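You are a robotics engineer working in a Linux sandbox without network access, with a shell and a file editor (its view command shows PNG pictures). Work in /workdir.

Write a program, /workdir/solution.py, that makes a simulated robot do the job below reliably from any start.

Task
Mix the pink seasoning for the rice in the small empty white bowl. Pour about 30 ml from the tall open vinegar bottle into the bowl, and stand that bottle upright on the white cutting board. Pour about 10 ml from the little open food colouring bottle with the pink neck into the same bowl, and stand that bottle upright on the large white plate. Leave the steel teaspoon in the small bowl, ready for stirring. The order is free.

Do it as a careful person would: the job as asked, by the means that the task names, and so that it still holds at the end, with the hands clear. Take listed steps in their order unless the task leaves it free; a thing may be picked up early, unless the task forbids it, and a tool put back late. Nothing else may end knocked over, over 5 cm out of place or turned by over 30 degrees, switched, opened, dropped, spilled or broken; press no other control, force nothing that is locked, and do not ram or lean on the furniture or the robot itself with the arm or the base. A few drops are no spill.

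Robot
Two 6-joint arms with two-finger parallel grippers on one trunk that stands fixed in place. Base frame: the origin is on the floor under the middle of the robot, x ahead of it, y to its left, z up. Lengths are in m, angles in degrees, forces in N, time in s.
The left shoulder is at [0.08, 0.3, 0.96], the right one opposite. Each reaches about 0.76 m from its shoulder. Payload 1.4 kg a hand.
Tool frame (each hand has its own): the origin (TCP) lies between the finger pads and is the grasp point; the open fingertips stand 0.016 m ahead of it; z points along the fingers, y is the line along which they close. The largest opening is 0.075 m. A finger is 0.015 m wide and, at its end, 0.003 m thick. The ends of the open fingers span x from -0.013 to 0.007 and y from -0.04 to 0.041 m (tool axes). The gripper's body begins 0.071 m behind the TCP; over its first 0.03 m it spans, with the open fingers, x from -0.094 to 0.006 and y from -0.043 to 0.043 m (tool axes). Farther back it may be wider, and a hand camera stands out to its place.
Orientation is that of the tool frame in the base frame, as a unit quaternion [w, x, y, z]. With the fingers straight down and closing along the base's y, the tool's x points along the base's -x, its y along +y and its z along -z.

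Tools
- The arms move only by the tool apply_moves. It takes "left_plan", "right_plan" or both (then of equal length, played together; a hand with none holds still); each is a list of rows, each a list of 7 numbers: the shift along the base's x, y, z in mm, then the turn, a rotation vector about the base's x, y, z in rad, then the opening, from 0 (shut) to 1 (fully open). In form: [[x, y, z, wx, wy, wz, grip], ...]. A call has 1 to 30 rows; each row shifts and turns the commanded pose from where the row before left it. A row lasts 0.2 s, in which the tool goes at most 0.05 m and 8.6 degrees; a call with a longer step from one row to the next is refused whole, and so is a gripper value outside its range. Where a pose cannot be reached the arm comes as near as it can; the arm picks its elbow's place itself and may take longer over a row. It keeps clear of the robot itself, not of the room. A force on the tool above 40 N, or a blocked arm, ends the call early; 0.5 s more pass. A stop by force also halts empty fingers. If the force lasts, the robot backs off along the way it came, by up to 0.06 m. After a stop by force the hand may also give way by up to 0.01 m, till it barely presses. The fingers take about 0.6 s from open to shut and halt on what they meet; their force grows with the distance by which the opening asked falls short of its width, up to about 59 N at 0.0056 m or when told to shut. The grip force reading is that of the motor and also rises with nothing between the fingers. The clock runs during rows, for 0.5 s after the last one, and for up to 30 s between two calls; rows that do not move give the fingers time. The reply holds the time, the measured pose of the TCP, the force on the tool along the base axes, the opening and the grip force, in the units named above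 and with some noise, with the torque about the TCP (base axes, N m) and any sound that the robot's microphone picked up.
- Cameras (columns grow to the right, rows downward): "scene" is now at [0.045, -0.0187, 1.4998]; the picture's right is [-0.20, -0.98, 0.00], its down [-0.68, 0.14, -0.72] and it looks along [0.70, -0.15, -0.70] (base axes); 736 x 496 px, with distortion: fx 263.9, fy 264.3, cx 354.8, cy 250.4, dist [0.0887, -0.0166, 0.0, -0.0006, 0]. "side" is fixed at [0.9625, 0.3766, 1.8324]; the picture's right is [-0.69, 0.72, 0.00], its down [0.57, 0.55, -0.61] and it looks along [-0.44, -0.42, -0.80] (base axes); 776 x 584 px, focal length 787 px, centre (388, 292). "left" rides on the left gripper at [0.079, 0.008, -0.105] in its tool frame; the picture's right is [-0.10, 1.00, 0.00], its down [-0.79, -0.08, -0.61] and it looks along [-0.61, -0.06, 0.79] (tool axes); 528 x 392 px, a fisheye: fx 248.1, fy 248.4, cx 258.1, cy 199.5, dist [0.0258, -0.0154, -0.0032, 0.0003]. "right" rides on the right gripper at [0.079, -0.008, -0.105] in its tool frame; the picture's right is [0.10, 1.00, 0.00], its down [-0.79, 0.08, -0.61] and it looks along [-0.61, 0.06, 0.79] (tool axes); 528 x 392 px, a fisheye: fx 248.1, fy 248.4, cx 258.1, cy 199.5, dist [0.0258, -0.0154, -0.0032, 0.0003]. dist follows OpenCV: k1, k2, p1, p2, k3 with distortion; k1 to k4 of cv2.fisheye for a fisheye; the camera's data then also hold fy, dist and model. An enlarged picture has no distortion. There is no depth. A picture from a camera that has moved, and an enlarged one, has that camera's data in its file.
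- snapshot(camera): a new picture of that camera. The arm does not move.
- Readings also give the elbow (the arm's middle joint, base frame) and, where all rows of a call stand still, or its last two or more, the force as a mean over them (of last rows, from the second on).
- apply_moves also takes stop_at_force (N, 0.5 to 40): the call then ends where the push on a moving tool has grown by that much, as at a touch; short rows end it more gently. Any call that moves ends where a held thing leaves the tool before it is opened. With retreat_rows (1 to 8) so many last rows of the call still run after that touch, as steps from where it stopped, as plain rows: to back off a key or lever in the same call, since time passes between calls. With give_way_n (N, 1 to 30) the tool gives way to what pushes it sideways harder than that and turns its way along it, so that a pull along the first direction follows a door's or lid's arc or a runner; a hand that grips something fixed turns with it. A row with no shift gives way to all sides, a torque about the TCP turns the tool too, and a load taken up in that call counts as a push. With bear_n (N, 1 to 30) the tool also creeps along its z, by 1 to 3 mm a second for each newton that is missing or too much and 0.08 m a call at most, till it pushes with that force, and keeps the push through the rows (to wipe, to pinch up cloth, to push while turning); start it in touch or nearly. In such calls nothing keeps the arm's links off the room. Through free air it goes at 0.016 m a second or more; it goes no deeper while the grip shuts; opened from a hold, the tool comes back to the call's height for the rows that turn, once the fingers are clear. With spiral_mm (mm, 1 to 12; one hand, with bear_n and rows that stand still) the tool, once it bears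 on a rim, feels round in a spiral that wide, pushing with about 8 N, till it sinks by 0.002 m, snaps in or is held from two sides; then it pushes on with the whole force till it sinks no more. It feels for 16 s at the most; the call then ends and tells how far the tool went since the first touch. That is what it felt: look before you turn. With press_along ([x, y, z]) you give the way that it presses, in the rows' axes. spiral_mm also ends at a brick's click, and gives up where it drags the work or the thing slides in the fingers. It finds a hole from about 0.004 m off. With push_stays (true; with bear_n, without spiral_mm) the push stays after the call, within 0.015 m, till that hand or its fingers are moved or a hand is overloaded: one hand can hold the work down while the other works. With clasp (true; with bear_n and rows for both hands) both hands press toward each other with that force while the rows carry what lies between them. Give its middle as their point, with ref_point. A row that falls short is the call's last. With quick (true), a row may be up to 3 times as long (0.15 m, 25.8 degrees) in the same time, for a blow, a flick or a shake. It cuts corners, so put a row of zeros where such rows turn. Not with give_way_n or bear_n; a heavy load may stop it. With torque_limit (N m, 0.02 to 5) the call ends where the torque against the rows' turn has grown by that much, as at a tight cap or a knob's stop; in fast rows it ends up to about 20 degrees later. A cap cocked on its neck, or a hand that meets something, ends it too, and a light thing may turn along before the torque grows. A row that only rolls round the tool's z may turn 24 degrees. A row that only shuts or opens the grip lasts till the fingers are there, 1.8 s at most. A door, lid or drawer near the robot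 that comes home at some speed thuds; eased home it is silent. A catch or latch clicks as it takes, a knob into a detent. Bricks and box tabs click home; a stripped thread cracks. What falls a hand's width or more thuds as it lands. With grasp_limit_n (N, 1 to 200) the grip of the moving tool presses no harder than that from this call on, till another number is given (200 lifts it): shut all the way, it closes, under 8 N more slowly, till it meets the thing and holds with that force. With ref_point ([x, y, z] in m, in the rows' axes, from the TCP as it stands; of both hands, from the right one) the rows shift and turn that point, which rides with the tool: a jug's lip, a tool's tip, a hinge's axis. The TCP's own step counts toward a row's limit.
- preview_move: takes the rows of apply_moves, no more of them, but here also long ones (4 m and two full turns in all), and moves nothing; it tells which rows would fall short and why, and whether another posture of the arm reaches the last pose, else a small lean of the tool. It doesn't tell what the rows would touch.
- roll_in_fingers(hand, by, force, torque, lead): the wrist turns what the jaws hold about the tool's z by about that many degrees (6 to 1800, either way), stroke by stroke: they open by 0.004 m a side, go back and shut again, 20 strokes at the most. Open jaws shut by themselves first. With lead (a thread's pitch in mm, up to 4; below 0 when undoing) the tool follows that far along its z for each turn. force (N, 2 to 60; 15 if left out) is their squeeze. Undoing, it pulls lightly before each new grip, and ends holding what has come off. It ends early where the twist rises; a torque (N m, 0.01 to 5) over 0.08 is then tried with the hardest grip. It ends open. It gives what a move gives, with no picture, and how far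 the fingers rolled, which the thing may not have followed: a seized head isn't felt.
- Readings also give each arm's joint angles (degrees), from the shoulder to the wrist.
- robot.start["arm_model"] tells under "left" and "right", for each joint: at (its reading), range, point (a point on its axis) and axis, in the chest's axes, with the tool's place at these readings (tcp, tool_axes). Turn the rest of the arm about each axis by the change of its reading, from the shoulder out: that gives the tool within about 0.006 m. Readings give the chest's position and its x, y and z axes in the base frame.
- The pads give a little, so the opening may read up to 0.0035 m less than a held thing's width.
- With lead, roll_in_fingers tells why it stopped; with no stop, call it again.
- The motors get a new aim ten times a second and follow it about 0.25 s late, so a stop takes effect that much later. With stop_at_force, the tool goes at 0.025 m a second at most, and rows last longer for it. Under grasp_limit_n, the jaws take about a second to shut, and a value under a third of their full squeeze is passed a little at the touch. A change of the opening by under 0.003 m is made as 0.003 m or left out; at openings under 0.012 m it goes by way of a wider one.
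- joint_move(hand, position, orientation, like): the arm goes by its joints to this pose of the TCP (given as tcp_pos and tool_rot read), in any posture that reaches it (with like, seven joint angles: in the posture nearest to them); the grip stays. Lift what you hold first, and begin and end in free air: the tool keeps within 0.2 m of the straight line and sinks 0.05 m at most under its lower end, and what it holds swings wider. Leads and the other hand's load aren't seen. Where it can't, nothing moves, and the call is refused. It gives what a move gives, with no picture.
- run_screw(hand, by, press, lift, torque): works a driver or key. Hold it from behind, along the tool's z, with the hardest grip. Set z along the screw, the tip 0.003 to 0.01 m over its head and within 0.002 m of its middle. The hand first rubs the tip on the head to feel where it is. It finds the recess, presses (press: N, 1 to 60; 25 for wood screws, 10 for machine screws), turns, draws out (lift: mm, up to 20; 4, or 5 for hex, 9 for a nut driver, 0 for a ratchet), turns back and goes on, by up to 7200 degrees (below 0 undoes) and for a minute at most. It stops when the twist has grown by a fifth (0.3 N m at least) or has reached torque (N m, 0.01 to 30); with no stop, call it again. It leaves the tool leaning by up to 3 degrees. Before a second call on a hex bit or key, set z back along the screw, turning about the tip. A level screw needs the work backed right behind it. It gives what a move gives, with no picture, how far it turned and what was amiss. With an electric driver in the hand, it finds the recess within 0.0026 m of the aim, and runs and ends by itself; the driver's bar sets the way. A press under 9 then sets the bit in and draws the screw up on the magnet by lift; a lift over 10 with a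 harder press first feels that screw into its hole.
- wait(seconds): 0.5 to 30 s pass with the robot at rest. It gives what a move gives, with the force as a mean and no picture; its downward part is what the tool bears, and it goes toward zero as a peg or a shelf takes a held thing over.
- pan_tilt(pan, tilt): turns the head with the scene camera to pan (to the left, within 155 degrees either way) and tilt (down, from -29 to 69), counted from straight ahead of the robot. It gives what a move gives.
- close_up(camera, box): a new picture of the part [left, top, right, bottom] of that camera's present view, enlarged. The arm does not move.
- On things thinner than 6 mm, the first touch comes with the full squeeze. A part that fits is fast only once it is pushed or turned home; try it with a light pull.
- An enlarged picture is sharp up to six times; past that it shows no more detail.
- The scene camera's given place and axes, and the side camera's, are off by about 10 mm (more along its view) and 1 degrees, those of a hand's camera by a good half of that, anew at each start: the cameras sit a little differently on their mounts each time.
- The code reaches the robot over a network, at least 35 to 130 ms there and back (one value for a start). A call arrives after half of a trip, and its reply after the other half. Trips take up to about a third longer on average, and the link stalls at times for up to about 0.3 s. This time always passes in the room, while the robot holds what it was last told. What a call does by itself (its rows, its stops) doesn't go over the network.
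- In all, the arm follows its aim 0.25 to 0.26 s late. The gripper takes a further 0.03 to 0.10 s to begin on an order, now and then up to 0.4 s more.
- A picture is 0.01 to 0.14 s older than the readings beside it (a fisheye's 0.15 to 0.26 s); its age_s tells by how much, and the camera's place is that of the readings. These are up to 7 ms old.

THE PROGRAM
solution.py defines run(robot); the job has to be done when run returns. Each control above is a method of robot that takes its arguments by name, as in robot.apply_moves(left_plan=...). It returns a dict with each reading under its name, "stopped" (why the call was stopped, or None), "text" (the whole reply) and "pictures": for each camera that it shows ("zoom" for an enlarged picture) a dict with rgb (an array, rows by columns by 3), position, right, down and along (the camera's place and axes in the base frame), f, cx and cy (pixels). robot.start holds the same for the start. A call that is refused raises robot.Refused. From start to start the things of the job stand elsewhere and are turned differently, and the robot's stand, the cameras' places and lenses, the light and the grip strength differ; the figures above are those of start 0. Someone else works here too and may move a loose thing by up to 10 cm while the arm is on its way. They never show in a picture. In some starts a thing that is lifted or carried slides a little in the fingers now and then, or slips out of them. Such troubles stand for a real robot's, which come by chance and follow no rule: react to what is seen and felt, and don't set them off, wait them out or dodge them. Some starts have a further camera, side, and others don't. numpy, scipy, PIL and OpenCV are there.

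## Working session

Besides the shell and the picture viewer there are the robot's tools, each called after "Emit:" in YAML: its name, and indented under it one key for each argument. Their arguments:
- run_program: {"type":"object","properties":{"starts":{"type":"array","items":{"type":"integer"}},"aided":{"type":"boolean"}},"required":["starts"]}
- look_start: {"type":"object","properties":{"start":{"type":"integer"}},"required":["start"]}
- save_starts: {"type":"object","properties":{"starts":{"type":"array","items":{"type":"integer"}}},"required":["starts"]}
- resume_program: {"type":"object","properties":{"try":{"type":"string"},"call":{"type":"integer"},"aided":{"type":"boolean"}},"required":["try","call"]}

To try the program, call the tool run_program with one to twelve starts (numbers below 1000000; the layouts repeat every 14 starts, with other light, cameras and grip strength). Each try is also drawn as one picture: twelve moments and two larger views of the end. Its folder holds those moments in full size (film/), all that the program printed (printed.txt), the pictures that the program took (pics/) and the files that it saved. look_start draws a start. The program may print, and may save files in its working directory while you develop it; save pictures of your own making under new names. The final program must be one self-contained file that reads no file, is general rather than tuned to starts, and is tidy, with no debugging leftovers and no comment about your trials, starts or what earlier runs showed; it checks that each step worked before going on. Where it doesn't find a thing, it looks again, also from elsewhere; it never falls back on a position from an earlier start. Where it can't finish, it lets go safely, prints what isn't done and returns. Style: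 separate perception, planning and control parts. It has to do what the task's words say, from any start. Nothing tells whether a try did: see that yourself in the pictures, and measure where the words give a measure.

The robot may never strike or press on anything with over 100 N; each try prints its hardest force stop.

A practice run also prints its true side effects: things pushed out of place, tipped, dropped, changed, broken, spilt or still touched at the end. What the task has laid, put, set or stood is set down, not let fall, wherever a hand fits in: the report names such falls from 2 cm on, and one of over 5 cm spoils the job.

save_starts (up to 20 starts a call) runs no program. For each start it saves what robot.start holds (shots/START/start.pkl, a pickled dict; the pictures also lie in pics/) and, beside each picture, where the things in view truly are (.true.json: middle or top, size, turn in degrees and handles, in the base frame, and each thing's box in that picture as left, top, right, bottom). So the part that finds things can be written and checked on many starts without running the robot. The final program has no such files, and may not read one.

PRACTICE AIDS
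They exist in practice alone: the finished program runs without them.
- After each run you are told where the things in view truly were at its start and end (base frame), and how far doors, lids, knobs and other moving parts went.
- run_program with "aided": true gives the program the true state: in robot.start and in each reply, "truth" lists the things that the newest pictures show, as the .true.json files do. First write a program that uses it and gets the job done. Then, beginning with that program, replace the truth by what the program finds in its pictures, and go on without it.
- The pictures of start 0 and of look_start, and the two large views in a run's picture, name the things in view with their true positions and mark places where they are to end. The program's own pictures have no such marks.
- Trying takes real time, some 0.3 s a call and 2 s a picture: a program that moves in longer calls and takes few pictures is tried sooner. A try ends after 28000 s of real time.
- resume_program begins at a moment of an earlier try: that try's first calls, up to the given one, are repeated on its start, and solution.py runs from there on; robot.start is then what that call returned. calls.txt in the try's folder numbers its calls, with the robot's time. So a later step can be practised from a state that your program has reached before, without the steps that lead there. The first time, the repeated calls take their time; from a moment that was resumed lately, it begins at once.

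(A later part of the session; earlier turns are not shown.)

```bash
cd /workdir/dev; cat parts/50_job.py
```

```text
# ======================================================================================
# The job
# ======================================================================================

MOST_TRIES, MOST_POURS = 12, 30
LEAST_POOL = 5.0


class Job:
    def __init__(self, robot):
        self.link = Link(robot)
        self.arms = {hand: Arm(self.link, hand) for hand in HANDS}
        self.cameras = {}
        self.scene = Scene(self.link)
        self.dosings = {name: Dosing(bottle) for name, bottle in BOTTLES.items()}
        self.finished = set()
        self.spoon_missed = 0  # how often a hand has not seen the spoon where the scene camera did

    def run(self):
        if self.persist(self.get_ready):
            self.persist(self.serve, COLOURING)
        if self.content() > LEAST_POOL:  # the clear vinegar and the spoon show only in a coloured pool
            self.persist(self.serve, VINEGAR)
            if not self.holder():
                self.persist(self.add_spoon)
            for bottle in (COLOURING, VINEGAR):
                if bottle.name in self.finished and not self.scene.on_goal(bottle):
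                    self.finished.remove(bottle.name)
                    self.persist(self.serve, bottle)
        self.report()

    def persist(self, step, *arguments):
        """Repeats a step until it finds its work done. Tells whether it did."""
        for _ in range(MOST_TRIES):
            try:
                if step(*arguments):
                    return True
            except Setback as setback:
                print(f"Trying again: {setback}")
            except Exception as reason:  # whatever ends the step, nothing is left hanging in a hand
                print(f"Cannot go on: {reason!r}")
                break
        print(f"Giving up on the step {step.__name__}")
        self.let_go_of_everything()
        return False

    def content(self):
        return sum(dosing.poured for dosing in self.dosings.values())

    def report(self):
        def tell(done, what):
            print(f"{'Done' if done else 'NOT done'}: {what}")

        for name, bottle in BOTTLES.items():
            dosing = self.dosings[name]
            right = dosing.near_enough and not dosing.too_much
            tell(right, f"{dosing.poured:.1f} of {bottle.dose:.0f} ml {name} poured")
            tell(name in self.finished, f"{name} bottle on the {bottle.goal}")
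        tell("spoon" in self.finished, "spoon in the bowl")

    # ---- getting about and looking ----

    def planner(self, arm):
        return Planner(arm.hand, arm.as_read, self.scene.for_hand(arm.hand), place(self.scene.wide.pose))

    def holder(self):
        return next((arm for arm in self.arms.values() if arm.load), None)

    def other(self, arm):
        return next(other for other in self.arms.values() if other is not arm)

    def go(self, arm, goal):
        corners = self.planner(arm).route(arm.aim, goal, max(arm.width(), 0.01), arm.load)
        arm.travel(corners, STEADY if arm.load else BRISK)

    def park(self):
        for arm in self.arms.values():
            if norm(place(arm.aim) - place(park_pose(arm.hand))) > 0.05:
                self.go(arm, park_pose(arm.hand))

    def get_ready(self):
        """Takes the hands out of the view, and calibrates their cameras on the fingertips."""
        for hand, arm in self.arms.items():
            arm.move(shift(z=max(COUNTER + 0.115 - arm.aim[2, 3], 0)) @ arm.aim, BRISK)
            arm.travel(joints_for(hand, np.array([arm.aim, park_pose(hand)]))[0], BRISK)
        for hand, arm in self.arms.items():
            camera = self.cameras[hand] = HandCamera(self.link, arm)
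            for aside in (0, 15, -15):
                arm.move(park_pose(hand) @ turn(X, aside))
                views, widths = [], []
                for width in (OPENING, 0.03):
                    arm.set_fingers(width)
                    self.link.wait(0.5)
                    views.append(camera.look_at_fingertips())
                    widths.append(arm.width())
                if camera.calibrate(views, widths):
                    break
        self.scene.turn_head(*HEAD_POSES[0])
        return True

    def survey(self, *needed):
        """Parks the arms and finds the things anew; the needed ones from elsewhere too, if it must."""
        self.park()
        held = self.holder().load.name if self.holder() else None
        names = [name for name in CLEAR if name != held]
        needed = [name for name in names if name in ("board", "plate", "bowl", *needed)]
        unseen = self.scene.update(self.scene.overview(), names)
        missing = [name for name in needed if name in unseen]
        if missing:
            for head in (*HEAD_POSES[1:], HEAD_POSES[0]):
                self.scene.turn_head(*head)
                missing = missing and self.scene.update(self.scene.overview(), missing)
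        if missing and not held and "board" in self.scene.things:
            missing = self.search_by_hand(missing)
        if missing:
            raise Setback(f"not found: {', '.join(missing)}")

    def search_by_hand(self, missing):
        for hand, arm in self.arms.items():
            for lookout in self.planner(arm).lookouts():
                if missing:
                    self.go(arm, lookout)
                    view = self.cameras[hand].room_view()[0]
                    view.pose = inv(self.scene.offset(hand)) @ view.pose
                    missing = self.scene.update(view, missing, area_round(lookout, 0.13))
            self.park()
        return missing

    # ---- bottles ----

    def serve(self, bottle):
        """Takes a bottle through one grip: pours its dose if that is still due, and stands it down."""
        self.survey(*BOTTLES)
        dosing, arm = self.dosings[bottle.name], self.holder()
        if arm and arm.load.name != bottle.name:
            self.put(arm)
            return False
        if not dosing.closed:
            self.scene.bowl_in_full_view()
            dosing.note(self.measure_pool(dosing))
        pours = not dosing.near_enough
        if not (arm or pours) and self.scene.on_goal(bottle):
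            dosing.closed = True
            self.finished.add(bottle.name)
            return True
        if not arm:
            planners = {hand: self.planner(arm) for hand, arm in self.arms.items()}
            errand = plan_errand(planners, bottle, pours)
            if not np.isfinite(errand.cost):
                return self.clear_away(VINEGAR if bottle is COLOURING else COLOURING, planners)
            arm = self.pick(errand)
            if pours and not errand.pours:
                self.put(arm, taker=self.other(arm))
                return False
        if pours:
            self.dose(arm, bottle, dosing)
        self.put(arm, taker=None if dosing.near_enough else arm)
        return False

    def clear_away(self, bottle, planners):
        """Stands a bottle that is in the way on its goal."""
        errand = plan_errand(planners, bottle, to_pour=False)
        if not np.isfinite(errand.cost) or self.scene.on_goal(bottle):
            raise Setback("no grip can be reached")
        self.put(self.pick(errand))
        return False

    def pick(self, errand):
        """Comes in on a bottle, correcting the aim by the hand's camera, and lifts it."""
        arm, load, stand = self.arms[errand.hand], errand.load, errand.stand
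        bottle = BOTTLES[load.name]
        arm.set_fingers(load.opening, grasp_limit_n=200)
        self.go(arm, load.tool_for(stand_off(stand, STATIONS[0])))
        try:
            for distance in STATIONS:
                arm.move(load.tool_for(stand_off(stand, distance)), STEADY if distance else GENTLE)
                arm.settle()
                stand = self.sight(arm, bottle, stand, first=distance == STATIONS[0])
            arm.move(load.tool_for(stand), GENTLE)
            load.hold = centred(inv(arm.pose()) @ stand, bottle)
            arm.set_fingers(0, grasp_limit_n=bottle.squeeze)
            self.link.wait(0.5)
            if abs(arm.width() - load.width) > 0.006:
                raise Setback(f"the fingers have missed the {bottle.name} bottle")
            arm.load = load
            arm.lift(bottle.weight, HOVER)
            self.check_hold(arm)
            if not load.secure:
                raise Setback(f"the {bottle.name} bottle has slid in the fingers")
        except Setback:
            if arm.holds():
                self.check_hold(arm)
                self.set_down(arm, stand)
            else:
                self.let_go(arm, load, stand)
            raise
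        return arm

    def sight(self, arm, bottle, stand, first):
        """Where a standing bottle is for this hand. It also shows how the hand is truly turned."""
        seen = self.cameras[arm.hand].bottle(bottle, inv(arm.pose()) @ stand, False, 0.045 if first else 0.02)
        if not first and apart(arm.pose() @ seen @ shift(z=bottle.stripes[1]), stand) > 0.011:
            raise Setback(f"the {bottle.name} bottle is not where it was just seen")
        arm.learn(place(seen), stand[2, 3], seen[:3, 2])
        found = shift(*place(arm.pose() @ seen)) @ turn(Z, heading(stand[:3, 0]))
        self.scene.agree(arm.hand, bottle.name, found)
        return found

    def check_hold(self, arm):
        """Looks at how a bottle sits in the fingers. Tells whether it has slipped, and goes by the new hold."""
        load, bottle = arm.load, BOTTLES[arm.load.name]
        if not arm.holds():
            raise Setback(f"the {load.name} bottle has slipped out of the fingers")
        try:
            hold = centred(self.cameras[arm.hand].bottle(bottle, load.hold, held=True), bottle)
        except Setback:
            load.secure = False
            return False
        slid, turned = slip_between(load.hold, hold)
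        load.secure = load.secure and is_secure(hold, bottle)
        if slid < 0.003 and turned < 1.2:
            return False
        load.hold = hold
        return True

    def dose(self, arm, bottle, dosing):
        """Pours in short goes and measures the pool after each. Ends early if it needs a new grip."""
        load, planner, pour = arm.load, self.planner(arm), None
        for _ in range(MOST_POURS):
            if dosing.on_target or not load.secure:
                return
            if dosing.angles[arm.hand] > POUR_END + 5:
                raise GiveUp(f"no more {bottle.name} comes out")
            if pour:
                self.tip(arm, pour, dosing.angles[arm.hand])
                dosing.advance(arm.hand, dosing.note(self.measure_pool(dosing)))
            else:
                cost, pour = planner.pour(bottle, load)
                if not np.isfinite(cost):
                    return
                self.scene.check_unmoved("bowl")
                self.go(arm, load.tool_for(pour.pose(POUR_REST)))
                dosing.note(self.measure_pool(dosing))
                self.tip(arm, pour, POUR_READY)
                dosing.back_off(arm.hand, 3.5)
            if self.check_hold(arm):
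                dosing.back_off(arm.hand, 0.7)
                pour = planner.adapted(pour, load)

    @staticmethod
    def tip(arm, pour, angle):
        """Tips the bottle over the bowl to the angle for a moment, and back to rest."""
        def sweep(start, end, pace):
            return paced(lambda t: arm.load.tool_for(pour.pose(start + (end - start) * t)), pace)

        try:
            arm.follow(np.concatenate([sweep(POUR_REST, angle - 5, (0.08, 14)), sweep(angle - 5, angle, (0.03, 5))]))
            arm.trim()
        finally:
            arm.follow(sweep(min(tilt(arm.aim @ arm.load.hold), angle), POUR_REST, (0.10, 20)))

    def measure_pool(self, dosing):
        """The bowl's content. After a change or a doubtful look, it lets the liquid settle and looks again."""
        known = (dosing.before or 0) + dosing.poured
        for look in range(4):
            volume = self.scene.pool()
            if volume is not None and (abs(volume - known) < 1 or look and volume > 0.7 * known - 6):
                return volume
            self.link.wait(1.5)
        raise Setback("the pool in the bowl is not in clear view")

    def put(self, arm, taker=None):
        """Stands the bottle on its goal, or on the counter for an arm to take it up again."""
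        load, planner = arm.load, self.planner(arm)
        bottle = BOTTLES[load.name]
        for next_arm in (taker, None if taker else self.other(arm)):
            cost, stand = (planner.put_for(self.planner(next_arm), bottle, load) if next_arm
                           else planner.put(bottle, load))
            if np.isfinite(cost):
                break
        else:
            raise Setback(f"no place for the {bottle.name} bottle can be reached")
        self.go(arm, load.tool_for(shift(z=HOVER) @ stand))
        arm.settle()
        if not next_arm:
            self.scene.check_unmoved(bottle.goal)
        if self.check_hold(arm):
            return self.put(arm, taker)
        self.set_down(arm, stand)

    def set_down(self, arm, stand):
        """Lowers the bottle until it stands, and lets go only if it is upright."""
        load = arm.load
        for _ in range(3):
            if not arm.lower_to_touch(load.tool_for(stand)):
                raise Setback(f"the {load.name} bottle meets no ground")
            arm.unload()
            self.check_hold(arm)
            if tilt(arm.pose() @ load.hold) < 6:
                break
            arm.move(load.tool_for(shift(z=0.01) @ stand), GENTLE, weight=BOTTLES[load.name].weight)
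            arm.settle()
        self.scene.things[load.name] = inv(self.scene.offset(arm.hand)) @ stand
        self.let_go(arm, load, stand)

    @staticmethod
    def let_go(arm, load, stand):
        """Opens the fingers and draws the hand back from a standing bottle."""
        arm.load = None
        arm.set_fingers(load.opening, grasp_limit_n=200)
        away = place(stand_off(stand, STATIONS[0])) - place(stand)
        still_to_go = 1 - min(apart(arm.aim, load.tool_for(stand)) / norm(away[:2]), 1)
        arm.move(shift(*away * still_to_go) @ arm.aim, weight=0.0)

    # ---- spoon ----

    def add_spoon(self):
        arm = self.holder()
        self.survey()
        if not (arm and arm.holds()):
            if self.scene.spoon_in_bowl(self.content()):
                self.finished.add("spoon")
                return True
            self.survey("spoon")
            if self.spoon_missed > 1:
                self.search_by_hand(["spoon"])
            arm = self.take_spoon()
        self.lay_spoon(arm)
        return False

    def take_spoon(self):
        options = [(*self.planner(arm).take_spoon(), arm) for arm in self.arms.values()]
        cost, load, arm = min(options, key=lambda option: option[0])
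        if not np.isfinite(cost):
            raise Setback("no grip on the spoon can be reached")
        planner = self.planner(arm)
        spoon, lookouts = planner.things["spoon"], planner.spoon_lookouts(load, self.cameras[arm.hand].wide)
        arm.set_fingers(load.opening, grasp_limit_n=200)
        self.go(arm, spoon @ lookouts[0])
        try:
            for _ in range(2):  # the first touch tells the counter's height, which sharpens the second look
                spoon = self.sight_spoon(arm, spoon, lookouts)
                arm.move(shift(z=0.03) @ load.tool_for(spoon))
                arm.settle()
                if not arm.lower_to_touch(load.tool_for(spoon)):
                    raise Setback("the fingertips meet no counter")
                tips = place(shift(*grid((-0.005, 0.006), np.array([-0.5, 0.5]) * arm.width()), 0.016))
                lowest = tips[carry(arm.pose(), tips)[:, 2].argmin()]
                if abs(carry(arm.pose(), lowest[None])[0, 2] - COUNTER) > 0.03:
                    raise Setback("the fingertips have met something else than the counter")
                arm.learn(lowest, COUNTER)
            arm.set_fingers(0)
            self.link.wait(0.5)
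            load.hold, arm.load = inv(arm.pose()) @ spoon, load
        except Setback:
            arm.set_fingers(load.opening)
            raise
        finally:
            arm.move(shift(z=SPOON_HOVER) @ load.tool_for(spoon), GENTLE)
        if not arm.holds():
            raise Setback("the fingers have missed the spoon")
        return arm

    def sight_spoon(self, arm, expected, lookouts):
        for lookout in lookouts:
            arm.move(expected @ lookout)
            arm.settle()
            spoon = self.cameras[arm.hand].spoon(expected)
            if spoon is not None:
                self.scene.scoop = spoon
                if apart(spoon, expected) > apart(end_for_end(spoon), expected):
                    raise Setback("the spoon lies the other way round")
                self.scene.agree(arm.hand, "spoon", spoon)
                return spoon
        self.spoon_missed += 1
        raise Setback("the spoon is not where it was")

    def lay_spoon(self, arm):
        cost, pose = self.planner(arm).lay(arm.load)
        if not np.isfinite(cost):
            raise Setback("the bowl cannot be reached with the spoon")
        self.bring_spoon(arm, pose)
        self.scene.check_unmoved("bowl")
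        self.release_spoon(arm, pose)

    def bring_spoon(self, arm, pose):
        self.go(arm, shift(z=SPOON_HOVER) @ arm.load.tool_for(pose))
        arm.settle()

    def release_spoon(self, arm, pose):
        if not arm.holds():
            raise Setback("the spoon has slipped out of the fingers")
        arm.move(shift(z=0.02) @ arm.load.tool_for(pose))
        arm.settle()
        arm.move(shift(z=-0.002) @ arm.load.tool_for(pose), GENTLE)
        arm.load = None
        self.scene.things["spoon"] = inv(self.scene.offset(arm.hand)) @ pose
        arm.set_fingers(0.024)
        arm.move(shift(z=SPOON_HOVER) @ arm.aim, GENTLE)

    # ---- when a step cannot be finished ----

    def let_go_of_everything(self):
        """Puts what is held back on the counter, and takes the hands away."""
        for _ in range(3):
            try:
                arm = self.holder()
                if arm and arm.holds():
                    self.put_back(arm)
                return self.park()
            except Exception as trouble:
                print(f"While letting go: {trouble!r}")

    def put_back(self, arm):
        if arm.load.name in BOTTLES:
            self.put(arm, taker=arm)
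        else:
            pose = self.planner(arm).things["spoon"]
            self.bring_spoon(arm, pose)
            self.release_spoon(arm, pose)


def run(robot):
    Job(robot).run()
```

```bash
cd /workdir/dev; cat parts/30_planning.py
```

```text
# ======================================================================================
# Planning
# ======================================================================================

HEADINGS = np.arange(-180, 180, 7.5)
APPROACH_SLOPE = 32          # the hand comes down on a bottle this steeply
STATIONS = (0.13, 0.11, 0.06, 0.0)  # where it stops and looks on the way in
HOVER = 0.03                 # a held bottle starts and ends its travel this high
WELL_IN = 0.5                # from this x on, a thing is well behind the counter's front edge
POUR_REST, POUR_READY = 60, 70  # tilts of a bottle: drawn back, and with the lip in its place
POUR_FIRST, POUR_END = 82, 95   # tilts between which a part-filled bottle begins to run
POUR_HEIGHTS = np.array([0.03, 0.038, 0.046, 0.056])  # of the lip over the rim
POUR_CREEP = 0.3             # least rise of the tilt after a pour that has given nothing
EXTRA_CARRY = 2.0            # cost of standing a bottle down and taking it up once more
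SPOON_HOVER = 0.06
FINGER_PLAY = 0.004          # room beside each finger on its way down to the spoon


@dataclass
class Load:
    """A thing in the hand, with its pose in the tool frame."""
    name: str
    hold: np.ndarray
    width: float
    opening: float  # how far the fingers open to take or leave it
    cost: float = 0.0
    secure: bool = True

    def tool_for(self, pose):
        return pose @ inv(self.hold)

    def has_slid_to_neck(self, width):
        """Fingers that close well below a bottle's width have slid up to its shoulder or neck."""
        return self.name in BOTTLES and width < 0.8 * self.width

    def take_by_neck(self, width):
        """Moves the hold up to where the bottle is about this wide."""
        bottle = BOTTLES[self.name]
        height = bottle.height * np.interp(width / bottle.radius, (0.8, 1.6), (0.85, 0.7))
        self.hold = self.hold @ shift(z=place(inv(self.hold))[2] - height)
        self.width, self.secure = width, False


@dataclass
class Pour:
    """A way to tip a bottle about its lip. Its fields may be arrays of candidates."""
    bottle: Bottle
    bowl: np.ndarray
    toward: float   # heading of the mouth
    twist: float    # 0 with the hand on top of the bottle
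    above: float    # height of the lip over the rim
    dx: float       # the lip's offset from the middle of the bowl
    dy: float
    aside: tuple = (0, 0, 0)  # how far it draws back between pours

    def lip(self):
        return (shift(*place(self.bowl)) @ shift(self.dx, self.dy) @ turn(Z, self.toward)
                @ shift(-0.004, 0, BOWL_RIM + self.above))

    def pose(self, angle):
        lift = self.bottle.height * np.maximum(np.cos(np.radians(angle)) - 0.17, 0)
        back = np.clip((POUR_READY - angle) / (POUR_READY - POUR_REST), 0, 1)
        return (shift(*(back * part for part in self.aside)) @ self.lip() @ shift(z=lift) @ turn(Y, angle)
                @ shift(-self.bottle.mouth, 0, -self.bottle.height) @ turn(Z, self.twist))


def bottle_loads(bottle):
    return [Load(bottle.name, inv(shift(beyond, 0, height) @ turn(Y, pitch) @ LEVEL_TOOL),
                 2 * bottle.radius, min(2 * bottle.radius + 0.028, OPENING), cost)
            for beyond, height, pitch, cost in bottle.grips]


def centred(hold, bottle):
    """The nearest pose that a bottle can have between shut fingers."""
    middle = hold @ shift(z=bottle.stripes[1])
    axis = middle[:3, 2]
    return stepped(middle, [0, -middle[1, 3], 0], np.cross(axis, axis * [1, 0, 1])) @ shift(z=-bottle.stripes[1])


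def slip_between(a, b):
    """How far a thing has slid (m) and turned (degrees) in the fingers from one hold to another."""
    return norm(place(inv(a)) - place(inv(b))), tilt(inv(a) @ b)


def is_secure(hold, bottle):
    """Tells whether the fingers are well round the bottle, neither at its edge nor too deep."""
    beyond, _, height = place(inv(hold))
    pitch = tilt(hold) - 90
    return (-0.014 < beyond < 0.017 and abs(height - bottle.grips[0][1]) < 0.016 + 0.05 * bottle.height
            and abs(pitch - bottle.grips[0][2]) < 20)


def stand_off(stand, distance):
    """The frame of a standing bottle, drawn back along the way that the hand comes in."""
    slope = np.radians(APPROACH_SLOPE)
    return stand @ shift(-np.cos(slope) * distance, 0, np.sin(slope) * distance)


def park_pose(hand):
    outward = turn(Z, 60 if hand == "left" else -60)
    return shift(*SHOULDER[hand]) @ outward @ shift(0.38, 0, 0.22) @ turn(Y, 12) @ LEVEL_TOOL


def cheapest(cost):
    index = np.unravel_index(np.argmin(cost), cost.shape)
    return cost[index], index


@dataclass
class Planner:
    """Chooses poses and routes for one hand among the things."""
    hand: str
    as_read: Callable  # from the hand's true poses to those that its joints have to take
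    things: dict
    eye: np.ndarray    # where the scene camera is

    def without(self, *names):
        return replace(self, things={name: pose for name, pose in self.things.items() if name not in names})

    # ---- costs ----

    def arm_balls(self, joints, opening):
        parts = (FOREARM_BALLS, WRIST_BALLS, hand_balls(opening))
        centres = [carry(pose, balls[:, :3]) for pose, balls in zip(links(self.hand, joints), parts)]
        return np.concatenate(centres, -2), np.concatenate(parts)[:, 3]

    def gap_to_things(self, centres, radii):
        x, y, z = np.moveaxis(centres.astype(np.float32), -1, 0)
        gap = np.full(x.shape, np.inf, np.float32)
        for name in self.things.keys() & BULK.keys():
            for along, height, ring, thickness in BULK[name]:
                cx, cy, cz = place(self.things[name] @ shift(along, 0, height)).tolist()
                out = np.sqrt((x - cx) ** 2 + (y - cy) ** 2) - ring
                np.minimum(gap, np.sqrt(out ** 2 + (z - cz) ** 2) - thickness, out=gap)
        return (gap - radii).min(-1)

    def gap_to_counter(self, centres, radii):
        ground = COUNTER + BOARD_TOP * on_board(self.things["board"], centres, -0.01)
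        return (centres[..., 2] - ground - radii).min(-1)

    @staticmethod
    def load_balls(load, tools):
        balls = np.array([(x, 0, z, thickness) for x, z, _, thickness in BULK[load.name]])
        return carry(tools @ load.hold, balls[:, :3]), balls[:, 3]

    @staticmethod
    def tightness(gap, scale, least=0.0):
        return np.where(gap > least, 3 * np.exp(-np.maximum(gap, 0) / scale), np.inf)

    def cost(self, tools, opening, load=None, low_tips=False):
        """Cost of ways (..., step, 4, 4): it grows near obstacles and joint limits."""
        joints, room = joints_for(self.hand, tools)
        room_as_read = joints_for(self.hand, self.as_read(tools))[1].min(-1)
        cost = self.tightness(room.min(-1), 7, least=2)
        cost[...] = (cost + 3 * np.exp(-np.maximum(room_as_read, -20) / 7)) / 2
        able = np.isfinite(cost)
        if able.any():
            centres, radii = self.arm_balls(joints[able], opening)
            gap = self.gap_to_things(centres, radii)
            if load:
                gap = np.minimum(gap, self.gap_to_things(*self.load_balls(load, tools[able])))
            solid = radii > (0.0085 if low_tips else 0)
            under = self.gap_to_counter(centres[..., solid, :], radii[solid])
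            cost[able] += (self.tightness(gap.min(-1), 0.012, least=0.002)
                           + self.tightness(under.min(-1), 0.006))
        return cost

    # ---- bottles ----

    def stands(self, load, spots):
        """Poses (spot, heading) in which the hand takes or leaves a bottle, and their costs."""
        stands = shift(*np.transpose(spots))[:, None] @ turn(Z, HEADINGS)
        free = self.without(load.name)
        way_in = stand_off(stands[..., None, :, :], np.array([0, 0.03, 0.06, 0.095, STATIONS[0]]))
        way_up = shift(z=HOVER) @ stands[..., None, :, :]
        cost = free.cost(load.tool_for(np.concatenate([way_in, way_up], -3)), load.opening)
        aslant = (HEADINGS - heading(spots - SHOULDER[self.hand])[:, None] + 180) % 360 - 180
        return stands, cost + 0.3 * (aslant / 60) ** 2

    def pick(self, load):
        stands, cost = self.stands(load, place(self.things[load.name])[None])
        cost, index = cheapest(cost)
        return cost + load.cost, stands[index]

    def goal_spots(self, bottle):
        """Spots on the bottle's board or plate, and what each costs for being off the middle."""
        if bottle.goal == "board":
            x, y = grid(np.arange(-0.09, 0.091, 0.01), np.arange(-0.14, 0.141, 0.02))
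            to_edge, top = (BOARD_SIZE / 2 - np.abs(np.c_[x, y])).min(-1), BOARD_TOP
        else:
            x, y = grid(*[np.arange(-0.032, 0.033, 0.008)] * 2)
            to_edge, top = PLATE_FLAT - np.hypot(x, y), PLATE_TOP
        spots = carry(self.things[bottle.goal], np.stack([x, y, top + 0 * x], -1))
        cost = 3 * self.tightness(to_edge - bottle.radius, 0.012, least=0.01) + (np.hypot(x, y) / 0.12) ** 2
        return spots[np.isfinite(cost)], cost[np.isfinite(cost)]

    def put(self, bottle, load):
        spots, edge = self.goal_spots(bottle)
        stands, cost = self.stands(load, spots)
        crowd = self.without(bottle.name, bottle.goal).gap_to_things(spots[:, None], bottle.radius)
        cost, index = cheapest(cost + (edge + self.tightness(crowd, 0.012, least=0.015))[:, None])
        return cost, stands[index]

    def put_for(self, other, bottle, load):
        """A free spot on the counter from which the other planner's hand can take the bottle up."""
        x, y = grid(np.arange(0.43, 0.65, 0.03), np.arange(-0.2, 0.3, 0.03))
        spots = np.stack([x, y, COUNTER + 0 * x], -1)
        gap = self.without(bottle.name).gap_to_things(spots[:, None] + [0, 0, 0.01], bottle.radius)
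        free = (gap > 0.025) & ~on_board(self.things["board"], spots, -bottle.radius - 0.02)
        for name, radius in (("plate", PLATE_RADIUS), ("bowl", BOWL_RADIUS)):
            free &= apart(shift(x, y), self.things[name]) > radius + bottle.radius + 0.025
        if not free.any():
            return np.inf, None
        stands, cost = self.stands(load, spots[free])
        onward = other.stands(bottle_loads(bottle)[0], spots[free])[1].min(-1)
        cost, index = cheapest(cost + onward[:, None])
        return cost, stands[index]

    def pour_cost(self, pour, load):
        angles = np.array([POUR_REST, 65, POUR_READY, 80, 88, POUR_END])
        cost = self.without(load.name).cost(load.tool_for(pour.pose(angles)), load.width, load)
        return cost + 40 * np.ravel(pour.above - POUR_HEIGHTS[0])

    def pour(self, bottle, load):
        """A pour that keeps the hand off the bowl and the stream, and the pool in sight."""
        toward, twist, above, nearer = grid(HEADINGS, np.arange(-70, 71, 10), POUR_HEIGHTS, (0, 0.015))
        dx, dy, _ = circle(nearer, 0, heading(SHOULDER[self.hand] - place(self.things["bowl"]))).T
        choices = toward, twist, above, dx, dy
        pours = Pour(bottle, self.things["bowl"], *(values[:, None] for values in choices))
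        cost = self.pour_cost(pours, load)
        able = np.flatnonzero(np.isfinite(cost))
        cost[able] += self.tightness(self.gap_to_stream(bottle, load, twist[able]), 0.004, least=0.006)
        cost[able] += self.pool_hidden(load.tool_for(pours.pose(POUR_REST)[able, 0]), load) ** 2
        cost += 50 * nearer + (twist / 70) ** 4
        cost, index = cheapest(cost)
        pour = Pour(bottle, self.things["bowl"], *(values[index] for values in choices))
        return cost, replace(pour, aside=self.drawn_back(pour, load))

    def adapted(self, pour, load):
        """The same pour from the height that suits a changed hold. None if it no longer fits."""
        cost, index = cheapest(self.cost_with_view(replace(pour, above=POUR_HEIGHTS[:, None]), load))
        return replace(pour, above=POUR_HEIGHTS[index]) if np.isfinite(cost) else None

    @staticmethod
    def gap_to_stream(bottle, load, twist):
        """How far beside the stream the edge of the lower finger passes the bottle's mouth."""
        edge = carry(inv(load.hold), FINGER_EDGE)
        beyond_axis = np.interp(bottle.height, edge[:, 2], edge[:, 0])
        angle = np.radians(np.abs(twist))
        return bottle.radius * np.cos(angle) - beyond_axis * np.sin(angle)

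    def drawn_back(self, pour, load):
        """How far the bottle draws back between pours, to leave the pool in full view."""
        asides = np.array(grid(*[np.arange(-0.06, 0.061, 0.015)] * 2, (0, 0.02, 0.04)))
        cost = self.cost_with_view(replace(pour, aside=asides[..., None]), load) + 200 * (asides ** 2).sum(0)
        return asides[:, np.argmin(cost)]

    def cost_with_view(self, pours, load):
        return self.pour_cost(pours, load) + 6 * self.pool_hidden(load.tool_for(pours.pose(POUR_REST)[:, 0]), load)

    def pool_hidden(self, tools, load):
        """The part of the pool's edge that arm and bottle hide from the scene camera."""
        arm = self.arm_balls(joints_for(self.hand, tools)[0], load.width)
        held = self.load_balls(load, tools)
        centres, radii = np.concatenate([arm[0], held[0]], -2), np.concatenate([arm[1], held[1]])
        bowl = place(self.things["bowl"])
        sights = bowl + circle(0.038, 0.017, heading(bowl - self.eye) + np.arange(-110, 111, 10)) - self.eye
        offsets = centres - self.eye
        along = offsets @ (sights / norm(sights, axis=-1, keepdims=True)).T
        aside = (offsets ** 2).sum(-1, keepdims=True) - along ** 2
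        return (aside < (radii[:, None] + 0.004) ** 2).any(-2).mean(-1)

    # ---- spoon ----

    def lay(self, load):
        """The spoon's pose in the bowl: scoop on the floor, handle just over the rim."""
        toward, slope, roll = grid(HEADINGS, (41, 46, 52, 58), np.arange(-45, 46, 15))
        poses = (shift(*place(self.things["bowl"])) @ turn(Z, toward) @ shift(-0.014, 0, BOWL_FLOOR + 0.004)
                 @ turn(Y, -slope) @ turn(X, roll) @ shift(z=-0.008))
        tools = load.tool_for(shift(z=np.array([0, 0.03, SPOON_HOVER])) @ poses[:, None])
        cost = self.without("spoon").cost(tools, 0.02) + (slope - 40) * 0.04 + (roll / 40) ** 2
        cost, index = cheapest(cost)
        return cost, poses[index]

    def take_spoon(self):
        """A grip on the handle, fingertips on the counter, with which the spoon can be laid."""
        options = []
        for along, toward, pitch in zip(*grid((0.072, 0.095, 0.105), (0, 180), np.arange(46, 111, 8))):
            lean = np.arange(-30, 31, 6)
            grips = (shift(along) @ turn(X, lean) @ turn(Z, toward) @ turn(Y, pitch) @ LEVEL_TOOL
                     @ shift(z=-0.016))
            tools = shift(z=np.array([0, 0.03, SPOON_HOVER])) @ (self.things["spoon"] @ grips)[:, None]
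            for opening, narrow in ((0.036, 0), (0.024, 1.5)):
                cost = self.without("spoon").cost(tools, opening + 2 * FINGER_PLAY, low_tips=True)
                cost, index = cheapest(cost + (lean / 12) ** 2)
                cost += narrow + ((pitch - 80) / 50) ** 2 + ((along - 0.095) / 0.018) ** 2
                options.append((cost, Load("spoon", inv(grips[index]), 0.008, opening)))
        best = np.inf, None
        for cost, load in sorted(options, key=lambda option: option[0]):
            if cost < best[0]:
                best = min(best, (cost + self.lay(load)[0], load), key=lambda option: option[0])
        return best

    def spoon_lookouts(self, load, camera):
        """Poses near the grip, in the spoon's frame, from which the hand's camera sees the whole spoon.

        The shiny handle may look like the counter from one of them, and stand out from the next.
        """
        along, up = np.arange(-0.06, 0.061, 0.01), np.array([[0.085], [0.11], [SPOON_HOVER], [0.135]])
        poses = load.tool_for(shift(along, 0, up))
        ends = carry(inv(poses), place(shift(np.array([-0.02, SPOON_LENGTH + 0.02]))))
        cut_off = ~camera.shows(camera.pixels(ends)).all(-1)
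        cost = self.without("spoon").cost((self.things["spoon"] @ poses)[:, :, None], load.opening, low_tips=True)
        cost += 6 * cut_off + 300 * along ** 2
        return [poses[k, cost[k].argmin()] for k in range(len(up)) if np.isfinite(cost[k].min())]

    def lookouts(self):
        """Poses from which the hand's camera looks down on the counter, the easiest first."""
        x, y = grid((0.46, 0.58), np.arange(-0.3, 0.31, 0.15))
        toward, pitch, height = grid(HEADINGS, (75, 90), (0.12, 0.17))
        tools = (shift(x, y, COUNTER)[:, None] @ turn(Z, toward) @ shift(0.03, 0, height)
                 @ turn(Y, pitch) @ LEVEL_TOOL)
        cost = self.cost(tools[:, :, None], OPENING)
        return [tools[k, cost[k].argmin()] for k in np.argsort(cost.min(1)) if cost[k].min() < 2]

    # ---- travel ----

    def route(self, start, goal, opening, load=None):
        """Joint angles from start to goal, by way of poses above, nearer the shoulder or beside them."""
        for asides in (((0,), (0,)), ((0,), (-0.1, 0.1)), ((-0.1, 0.1), (0,)), ((-0.1, 0.1), (-0.1, 0.1))):
            cost, corners = self.best_route((start, goal), asides, opening, load)
            if np.isfinite(cost):
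                return corners
        raise Setback(f"no free way for the {self.hand} arm")

    def best_route(self, poses, asides, opening, load):
        ends, vias = [], []
        for end, aside in zip(poses, asides):
            back, aside, up = grid((0, 0.08, 0.16), aside, (0, 0.04, 0.08, 0.13, 0.19))
            detours = carry(turn(Z, heading(place(end) - SHOULDER[self.hand])), place(shift(-back, aside, up)))
            joints, room = joints_for(self.hand, np.concatenate([[end], shift(*detours.T) @ end]))
            ends.append(joints[0])
            vias.append(joints[room > min(room[0], 3) - 1e-6])
        first, second = grid(range(len(vias[0])), range(len(vias[1])))
        corners = np.stack(np.broadcast_arrays(ends[0], vias[0][first], vias[1][second], ends[1]), 1)
        legs = [corners[:, [k]] + (corners[:, [k + 1]] - corners[:, [k]]) * np.linspace(0, 1, count)[:, None]
                for k, count in enumerate((6, 24, 6))]
        joints = np.concatenate(legs, 1)
        free = self.without(load.name) if load else self
        centres, radii = free.arm_balls(joints, opening)
        tools = links(self.hand, joints)[2]
        gap = np.minimum(free.gap_to_things(centres, radii), free.gap_to_counter(centres, radii))
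        cost = np.abs(np.diff(corners, axis=1)).max(-1).sum(-1) / 100
        if load:
            held = self.load_balls(load, tools)
            gap = np.minimum(gap, np.minimum(free.gap_to_things(*held), free.gap_to_counter(*held)))
            cost += np.maximum(tilt(tools @ load.hold).max(-1) - POUR_REST - 5, 0) * 0.3 * (load.name in BOTTLES)
            ahead, _, height = np.moveaxis(held[0].min(-2), -1, 0)  # a load is carried low, and over the counter
            cost += 15 * (height.mean(-1) - COUNTER + np.maximum(WELL_IN - ahead.min(-1), 0))
        least = min(gap[0, 0], gap[0, -1], 0.008) - 0.004
        cost += 3 * self.tightness(gap.min(-1), 0.015, least) + 6 * np.exp(-np.maximum(gap, 0) / 0.02).mean(-1)
        cost, index = cheapest(cost)
        return cost, corners[index]


@dataclass
class Errand:
    """One grip on a bottle: which hand takes it, how, and whether that hand is to pour."""
    cost: float
    hand: str
    load: Load
    stand: np.ndarray
    pours: bool


def plan_errand(planners, bottle, to_pour):
    """The next grip on a bottle. Where one hand cannot do all, it passes the bottle on."""
    options = []
    for hand, planner in planners.items():
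        for load in bottle_loads(bottle):
            rest = min(planner.put(bottle, load)[0], 2 * EXTRA_CARRY if to_pour else np.inf)
            rest += planner.pour(bottle, load)[0] if to_pour else 0
            options.append((hand, load, *planner.pick(load), rest))
    errands = []
    for hand, load, cost, stand, rest in options:
        passed_on = 2 * EXTRA_CARRY + min(option[-1] for option in options if option[0] != hand)
        errands.append(Errand(cost + min(rest, passed_on), hand, load, stand, to_pour and rest <= passed_on))
    return min(errands, key=lambda errand: errand.cost)


class Dosing:
    """Keeps count of what a bottle has given, and chooses the tilt of each short pour."""

    def __init__(self, bottle):
        self.bottle, self.before, self.poured = bottle, None, 0.0
        self.was_on_target = False
        self.closed = False  # once it is, what the bowl gains is not from this bottle
        self.angles = dict.fromkeys(HANDS, POUR_FIRST)  # the hands do not feel a tilt alike

    @property
    def on_target(self):
        return self.poured > 0.91 * self.bottle.aim

    @property
    def near_enough(self):
        """Too little is missing to take the bottle up again. A full dose stands unless clearly disproved."""
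        return self.poured > (0.76 if self.was_on_target else 0.87) * self.bottle.dose

    @property
    def too_much(self):
        return self.poured > 1.25 * self.bottle.dose

    def note(self, volume):
        """Takes in the bowl's content, and gives how much it has gained."""
        self.before = volume if self.before is None else self.before
        gain, self.poured = volume - self.before - self.poured, volume - self.before
        self.was_on_target |= self.on_target
        return max(gain, 0)

    def portion_of(self, missing):
        """Equal portions leave no small rest, which would hang at the lip."""
        return missing / max(np.ceil(missing / self.bottle.portion), 1)

    def advance(self, hand, gain):
        """Sets the next tilt from what the last pour has yielded.

        What has failed to run may all come at once, so the tilt then grows by less.
        """
        bottle, missing = self.bottle, self.bottle.aim - self.poured
        if gain > 0.45 * self.portion_of(missing + gain):
            self.angles[hand] += (self.portion_of(missing) - bottle.runs_on * gain) / bottle.per_degree
        else:
            self.angles[hand] += max(0.3 * missing / bottle.per_degree, POUR_CREEP)

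    def back_off(self, hand, degrees):
        """The tilt is no longer sure by this much."""
        self.angles[hand] = max(self.angles[hand] - degrees, POUR_FIRST)
```

```bash
cd /workdir/dev; sed -n 1,340p parts/20_perception.py
```

```text
# ======================================================================================
# Perception
# ======================================================================================

class View:
    """A picture with its camera: lens data, and the camera's pose (x right, y down, z ahead)."""

    def __init__(self, picture, pose=None):
        self.picture = picture
        self.rgb = np.asarray(picture["rgb"], np.float32)
        self.focal = np.array([picture["f"], picture.get("fy", picture["f"])], float)
        self.centre = np.array([picture["cx"], picture["cy"]], float)
        self.pose = self.given_pose(picture) if pose is None else pose

    @staticmethod
    def given_pose(picture):
        pose = shift(*picture["position"])
        axes = np.array([picture["right"], picture["down"], picture["along"]], float)
        pose[:3, :3] = Rotation.from_matrix(axes.T).as_matrix()
        return pose

    def pixels(self, points):
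        local = (points - place(self.pose)) @ self.pose[:3, :3]
        aside, ahead = local[..., :2], local[..., 2:]
        k = self.picture.get("dist")
        if self.picture.get("model") == "fisheye":
            out = np.maximum(norm(aside, axis=-1, keepdims=True), 1e-9)
            angle = np.arctan2(out, ahead)
            flat = aside / out * angle * np.polyval([*k[::-1], 1], angle ** 2)
        else:
            flat = aside / np.maximum(ahead, 1e-3)
            if k is not None:
                flat = flat * np.polyval([k[4], k[1], k[0], 1], (flat ** 2).sum(-1, keepdims=True))
        return flat * self.focal + self.centre

    def shows(self, pixels):
        return ((pixels > 1) & (pixels < np.subtract(self.rgb.shape[1::-1], 2))).all(-1)

    def sample(self, image, points):
        """The values of an image of this view at the given points of the room."""
        pixels = self.pixels(points)
        return map_coordinates(image, (pixels[..., 1], pixels[..., 0]), order=1, mode="nearest")

    def box_round(self, points):
        """The box round these points, cut to the picture."""
        pixels = self.pixels(points).reshape(-1, 2)
        size = np.array(self.rgb.shape[1::-1])
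        low = np.clip(pixels.min(0), 0, size - 24)
        return [int(value) for value in (*low, *np.clip(pixels.max(0), low + 24, size))]


def joined(views, focal=900.0):
    """One picture from enlarged parts of the same camera's view."""
    corners = np.array([(np.array([(0, 0), view.rgb.shape[1::-1]]) - view.centre) / view.focal for view in views])
    low, high = corners[:, 0].min(0) * focal, corners[:, 1].max(0) * focal
    size = tuple(int(value) for value in high - low)
    total = np.zeros((*size[::-1], 4), np.float32)
    for view in views:
        scale = focal / view.focal
        matrix = np.c_[np.diag(scale), -low - view.centre * scale]
        inside = np.pad(np.ones(np.subtract(view.rgb.shape[:2], 2), np.float32), 1)
        weight = cv2.distanceTransform(inside.astype(np.uint8), cv2.DIST_L1, 3)[..., None]
        total += cv2.warpAffine(np.concatenate([view.rgb * weight, weight], -1), matrix, size)
    rgb = total[..., :3] / np.maximum(total[..., 3:], 1e-3)
    return View({"rgb": rgb, "f": focal, "cx": -low[0], "cy": -low[1]}, views[0].pose)


# ---- general tools: find a shape roughly in a plan view, then fit its lines exactly ----

def brightness(view):
    return np.log(view.rgb.mean(-1) + 10)


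def tint(view, absorbed):
    """How much darker one colour channel is than both others: green for pink, blue for yellow."""
    others = np.delete(view.rgb, absorbed, -1).min(-1)
    return np.log((others + 30) / (view.rgb[..., absorbed] + 30))


def best_of(matches):
    return max(matches, key=lambda match: match[0])


def blurred(image, cells):
    return cv2.GaussianBlur(image, (0, 0), cells)


class PlanView:
    """What a camera sees on one level, laid out as a map of a part of the counter."""

    def __init__(self, view, z, area, margin, cell):
        self.cell = cell
        x, y = (np.arange(low - margin, high + margin, cell) for low, high in area.T)
        self.points = np.stack(np.broadcast_arrays(x[:, None], y, z), -1)
        self.searched = ((self.points[..., :2] >= area[0]) & (self.points[..., :2] <= area[1])).all(-1)
        self.pixels = view.pixels(self.points).astype(np.float32)
        self.inside = view.shows(self.pixels)

    def of(self, image):
        return cv2.remap(image, self.pixels, None, cv2.INTER_LINEAR, borderMode=cv2.BORDER_REPLICATE)

    def best_match(self, evidence, parts, turns=(0,)):
        """The score and pose at which the weakest part of a shape fits best.

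        A part is two sets of points: where there should be evidence, and where there should not.
        """
        half = int(max(norm(points, axis=1).max() for part in parts for points in part) / self.cell) + 2
        evidence = evidence.astype(np.float32)
        best = -np.inf, None
        for angle in turns:
            score = np.where(self.searched, np.inf, -1)
            for part in parts:
                kernel = np.zeros((2 * half + 1,) * 2, np.float32)
                for points, sign in zip(part, (1, -1)):
                    cells = np.rint(carry(turn(Z, angle), points)[:, :2] / self.cell).astype(int) + half
                    np.add.at(kernel, tuple(cells.T), sign / len(points))
                score = np.minimum(score, cv2.filter2D(evidence, -1, kernel, borderType=cv2.BORDER_CONSTANT))
            index = np.unravel_index(score.argmax(), score.shape)
            if score[index] > best[0]:
                best = score[index], shift(*self.points[index][:2], COUNTER) @ turn(Z, angle)
        return best


@dataclass
class Lines:
    """Lines on a thing, in its frame: points and their directions.

    With a width they are stripes brighter than both sides; without, edges brighter on the left.
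    """
    points: np.ndarray
    directions: np.ndarray
    width: float = 0.0
    contrast: float = 0.02

    @staticmethod
    def arcs(radius, z, degrees, *look):
        return Lines(circle(radius, z, degrees), circle(1, 0, degrees + 90), *look)


def trace(view, images, lines, pose, reach):
    """Looks across each point of the lines: where the line truly is, its normal, and if it was found.

    At each point the image counts in which the line is clearest.
    """
    points = carry(pose, lines.points)
    pixels = view.pixels(points)
    along = view.pixels(points + 1e-4 * lines.directions @ pose[:3, :3].T) - pixels
    scale = norm(view.pixels(points + 1e-4 * view.pose[:3, 1]) - pixels, axis=-1, keepdims=True) / 1e-4
    normals = along[:, ::-1] * [-1, 1] / norm(along, axis=-1, keepdims=True) * scale
    step = 0.0002
    side = max(int(lines.width / step), 4)
    offsets = np.arange(-int(reach / step) - side, int(reach / step) + side + 1) * step
    across = pixels[:, None] + normals[:, None] * offsets[:, None]
    values = [map_coordinates(image, (across[..., 1], across[..., 0]), order=1, mode="nearest") for image in images]
    values = gaussian_filter1d(values, side / 3)
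    before, middle, after = values[..., :-2 * side], values[..., side:-side], values[..., 2 * side:]
    response = (middle - np.maximum(before, after) if lines.width else before - after).max(0)
    offsets = offsets[side:-side]
    best = (response * (1 - 0.4 * (offsets / reach) ** 2)).argmax(1)
    near = np.abs(offsets - offsets[best, None]) < side * step
    peak = np.maximum(response - 0.6 * response[np.arange(len(best)), best, None], 0) * near + 1e-12
    offset = (peak * offsets).sum(1) / peak.sum(1)
    found = (response[np.arange(len(best)), best] > lines.contrast) & view.shows(pixels)
    return pixels + normals * offset[:, None], normals / scale ** 2, found


def nudged(pose, change):
    """The pose shifted (m) and turned (degrees) in its own frame."""
    return pose @ stepped(np.eye(4), change[:3], np.radians(change[3:]))


def robust_fit(misses, values, noise, outlier):
    """Values that make the misses small. Each value is expected within about 1 of zero."""
    unit = np.eye(len(values))
    for _ in range(6):
        miss = misses(values)
        slopes = np.array([(misses(values + 1e-4 * step) - miss) / 1e-4 for step in unit])
        weighted = slopes / (1 + (miss / outlier) ** 2) ** 2 / noise ** 2
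        values = values - np.linalg.solve(weighted @ slopes.T + unit, weighted @ miss + values)
    return values


def fit_lines(view, images, lines_at, start, spread, reaches, expected=None):
    """Fits a thing's pose to its lines. Gives the pose and, line by line, which points were seen.

    The spread tells how far each of the six freedoms may plausibly lie from the expected pose.
    """
    expected = start if expected is None else expected
    move, spin = step_between(np.eye(4), inv(expected) @ start)
    spread = np.asarray(spread, float)
    change = np.r_[move, np.degrees(spin)] / np.maximum(spread, 1e-9) * (spread > 0)
    for reach in reaches:
        pose = nudged(expected, change * spread)
        traces = [(lines.points, *trace(view, images, lines, pose, reach)) for lines in lines_at(pose)]
        points, targets, normals, found = (np.concatenate(column) for column in zip(*traces))

        def misses(values):
            pixels = view.pixels(carry(nudged(expected, values * spread), points))
            return ((pixels - targets) * normals).sum(-1) * found

        change = robust_fit(misses, change, 0.0004, reach / 2)
    seen = found & (np.abs(misses(change)) < reaches[-1] / 2)
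    return nudged(expected, change * spread), np.split(seen, np.cumsum([len(part[0]) for part in traces])[:-1])


# ---- the things, as the scene camera sees them ----

WORK_AREA = np.array([(0.30, -0.55), (0.80, 0.55)])
FARTHER = {"board": 0.1, "vinegar": 0.12}  # how far behind that area a thing may seem to be
ROUND = np.arange(0, 360, 10)


def area_round(pose, reach):
    return place(pose)[:2] + np.array([[-reach], [reach]])


def middle_of(name, pose):
    return pose @ shift(SPOON_LENGTH / 2) if name == "spoon" else pose


def end_for_end(spoon):
    return spoon @ shift(SPOON_LENGTH) @ turn(Z, 180)


def rim_lines(radius, z):
    return Lines.arcs(radius, z, np.arange(0, 360, 4.0))


def board_lines():
    x, y = BOARD_SIZE / 2
    part = np.linspace(-0.85, 0.85, 24)
    sides = [(turn(Z, angle), out, long) for angle, out, long in ((0, x, y), (90, y, x), (180, x, y), (270, y, x))]
    points = [carry(side, place(shift(out, part * long, BOARD_TOP))) for side, out, long in sides]
    return Lines(np.concatenate(points), np.repeat([side[:3, 1] for side, _, _ in sides], len(part), 0))


OUTLINES = {"bowl": rim_lines(BOWL_RADIUS, BOWL_RIM), "plate": rim_lines(PLATE_RADIUS, PLATE_RIM),
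            "board": board_lines()}


def outline(name, eye, pose):
    """The edge of the board, plate or bowl; of the bowl also its body, as far as it stands out below the rim."""
    eye, lines = carry(inv(pose), eye[None])[0], [OUTLINES[name]]
    for radius, z, slopes in BOWL_BENDS if name == "bowl" else ():
        limits = np.arccos(np.clip((radius + np.multiply(slopes, eye[2] - z)) / norm(eye[:2]), -1, 1))
        arc = np.degrees(np.linspace(*limits, 8))
        lines.append(Lines.arcs(radius, z, heading(eye) + np.r_[arc, -arc]))
    return lines


def whiteness(view, name):
    """Images that set a white thing off from its ground; the bowl is a little blue as well."""
    light, blue = brightness(view), np.log((view.rgb[..., 2] + 10) / (view.rgb[..., 0] + 10))
    return [light, light + 2 * blue] if name == "bowl" else [light]


def fit_outline(view, name, pose, spread, reaches):
    """How much of an outline is seen close to a pose, and where exactly."""
    pose, seen = fit_lines(view, whiteness(view, name), lambda pose: outline(name, place(view.pose), pose),
                           pose, spread, reaches)
    return np.concatenate(seen).mean(), pose


def on_counter(view, name, pose):
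    """The pose on the counter that lies on the same line of sight."""
    height = OUTLINES[name].points[0, 2]
    eye, sight = place(view.pose), place(pose @ shift(z=height)) - place(view.pose)
    middle = eye + sight * (COUNTER + height - eye[2]) / sight[2]
    return shift(*middle[:2], COUNTER) @ turn(Z, heading(pose[:3, 0]))


def find_outline(view, name, area):
    """The board, plate or bowl, by its outline. The camera's distance is not taken for exact."""
    lines, lights = OUTLINES[name], whiteness(view, name)
    size, height = norm(lines.points[0, :2]), lines.points[0, 2]
    fits = []
    for nearer in (-0.036, -0.018, 0.0, 0.018, 0.036):
        plan = PlanView(view, COUNTER + height + nearer, area, size + 0.05, 0.001 + size / 45)
        inward = np.cross([0, 0, 1], lines.directions) * 1.5 * plan.cell
        for light in lights:
            relief = blurred(plan.of(light), 0.8) - blurred(plan.of(light), 3)
            pose = plan.best_match(np.tanh(relief / 0.025), [(lines.points + inward, lines.points - inward)],
                                   np.arange(-90, 90, 2.5) if name == "board" else (0,))[1]
            fits.append(fit_outline(view, name, shift(z=nearer) @ pose, (0.03, 0.03, 0.02, 0, 0, 10),
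                                    (4 * plan.cell, 0.006, 0.004 if name == "bowl" else 0.006)))
    seen, pose = best_of(fits)
    return seen, on_counter(view, name, pose)


def find_ring(view, bottle, area, foot):
    """An upright bottle with its foot at the given height, by its neck ring."""
    radius, height = bottle.ring
    plan = PlanView(view, foot + height, area, 0.03, 0.001)
    colour = blurred(plan.of(tint(view, bottle.absorbs)), 0.8)
    thin = cv2.morphologyEx(colour, cv2.MORPH_TOPHAT, np.ones((9, 9), np.uint8))
    beside = np.r_[circle(radius - 0.006, 0, ROUND), circle(radius + 0.006, 0, ROUND)]
    score, pose = plan.best_match(np.tanh(thin / 0.2), [(circle(radius, 0, ROUND), beside)])
    return score, shift(z=foot - COUNTER) @ pose


def find_cap(view, bottle, area, hidden):
    plan = PlanView(view, COUNTER + 0.012, area, 0.035, 0.002)
    colour = np.tanh(np.maximum(plan.of(tint(view, bottle.absorbs)), 0) / 0.4) * (plan.of(hidden) == 0)
    top = np.r_[circle(0.4 * bottle.mouth, 0, ROUND), circle(bottle.mouth, 0, ROUND)]
    return plan.best_match(colour, [(top, circle(bottle.mouth + 0.016, 0, ROUND))])


def spoon_parts():
    """Both flanks of the scoop, the handle and its end, about the middle of the spoon."""
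    x, y = grid(np.arange(-0.016, SPOON_LENGTH + 0.018, 0.001), np.arange(-0.03, 0.0301, 0.001))
    scoop = (np.hypot((x - 0.022) / 0.022, y / 0.0145) - 1) * 0.0145
    handle = np.hypot(x - np.clip(x, 0.04, SPOON_LENGTH - 0.003), y) - 0.003
    clear = (np.minimum(scoop, handle) > 0.006) & (np.minimum(scoop, handle) < 0.014)
    parts = [((scoop < 0) & (side * y > 0.005), clear & (x < 0.065)) for side in (1, -1)]
    parts += [((handle < 0) & (x > 0.05), clear & (x > 0.05)),
              ((handle < 0) & (x > 0.11), clear & (x > SPOON_LENGTH))]
    points = place(shift(x - SPOON_LENGTH / 2, y))
    return [(points[on], points[off]) for on, off in parts]


def covered(view, things):
    """Where in the picture these things are."""
    mask = np.zeros(view.rgb.shape[:2], np.uint8)
    for name in things:
        points = (OUTLINES[name].points * 1.05 if name == "board" else
                  np.concatenate([circle(r + thickness + 0.002, z, ROUND) for _, z, r, thickness in BULK[name]]))
        pixels = np.clip(view.pixels(carry(things[name], points)), -4000, 4000)
        cv2.fillConvexPoly(mask, cv2.convexHull(pixels.astype(np.int32)), 1)
    return mask


def find_spoon(view, area, hidden, turns=range(0, 360, 6)):
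    """The spoon on the counter, by its glints and dark reflections on the even grey ground."""
    plan = PlanView(view, COUNTER + 0.006, area, SPOON_LENGTH / 2 + 0.02, 0.0015)
    light = plan.of(blurred(brightness(view), 0.5))
    glitter = np.sqrt(blurred((blurred(light, 0.5) - blurred(light, 1.6)) ** 2, 1))
    ground = np.log(cv2.medianBlur(plan.of(view.rgb).astype(np.uint8), 31) + 10.0)
    ground -= np.median(ground[plan.searched & plan.inside], 0)
    bare = (np.ptp(ground, axis=-1) < 0.1) & (ground.mean(-1) > -0.6) & (plan.of(hidden) == 0) & plan.inside
    glitter /= np.clip(5 * np.median(glitter[plan.searched]), 0.015, 0.04)
```

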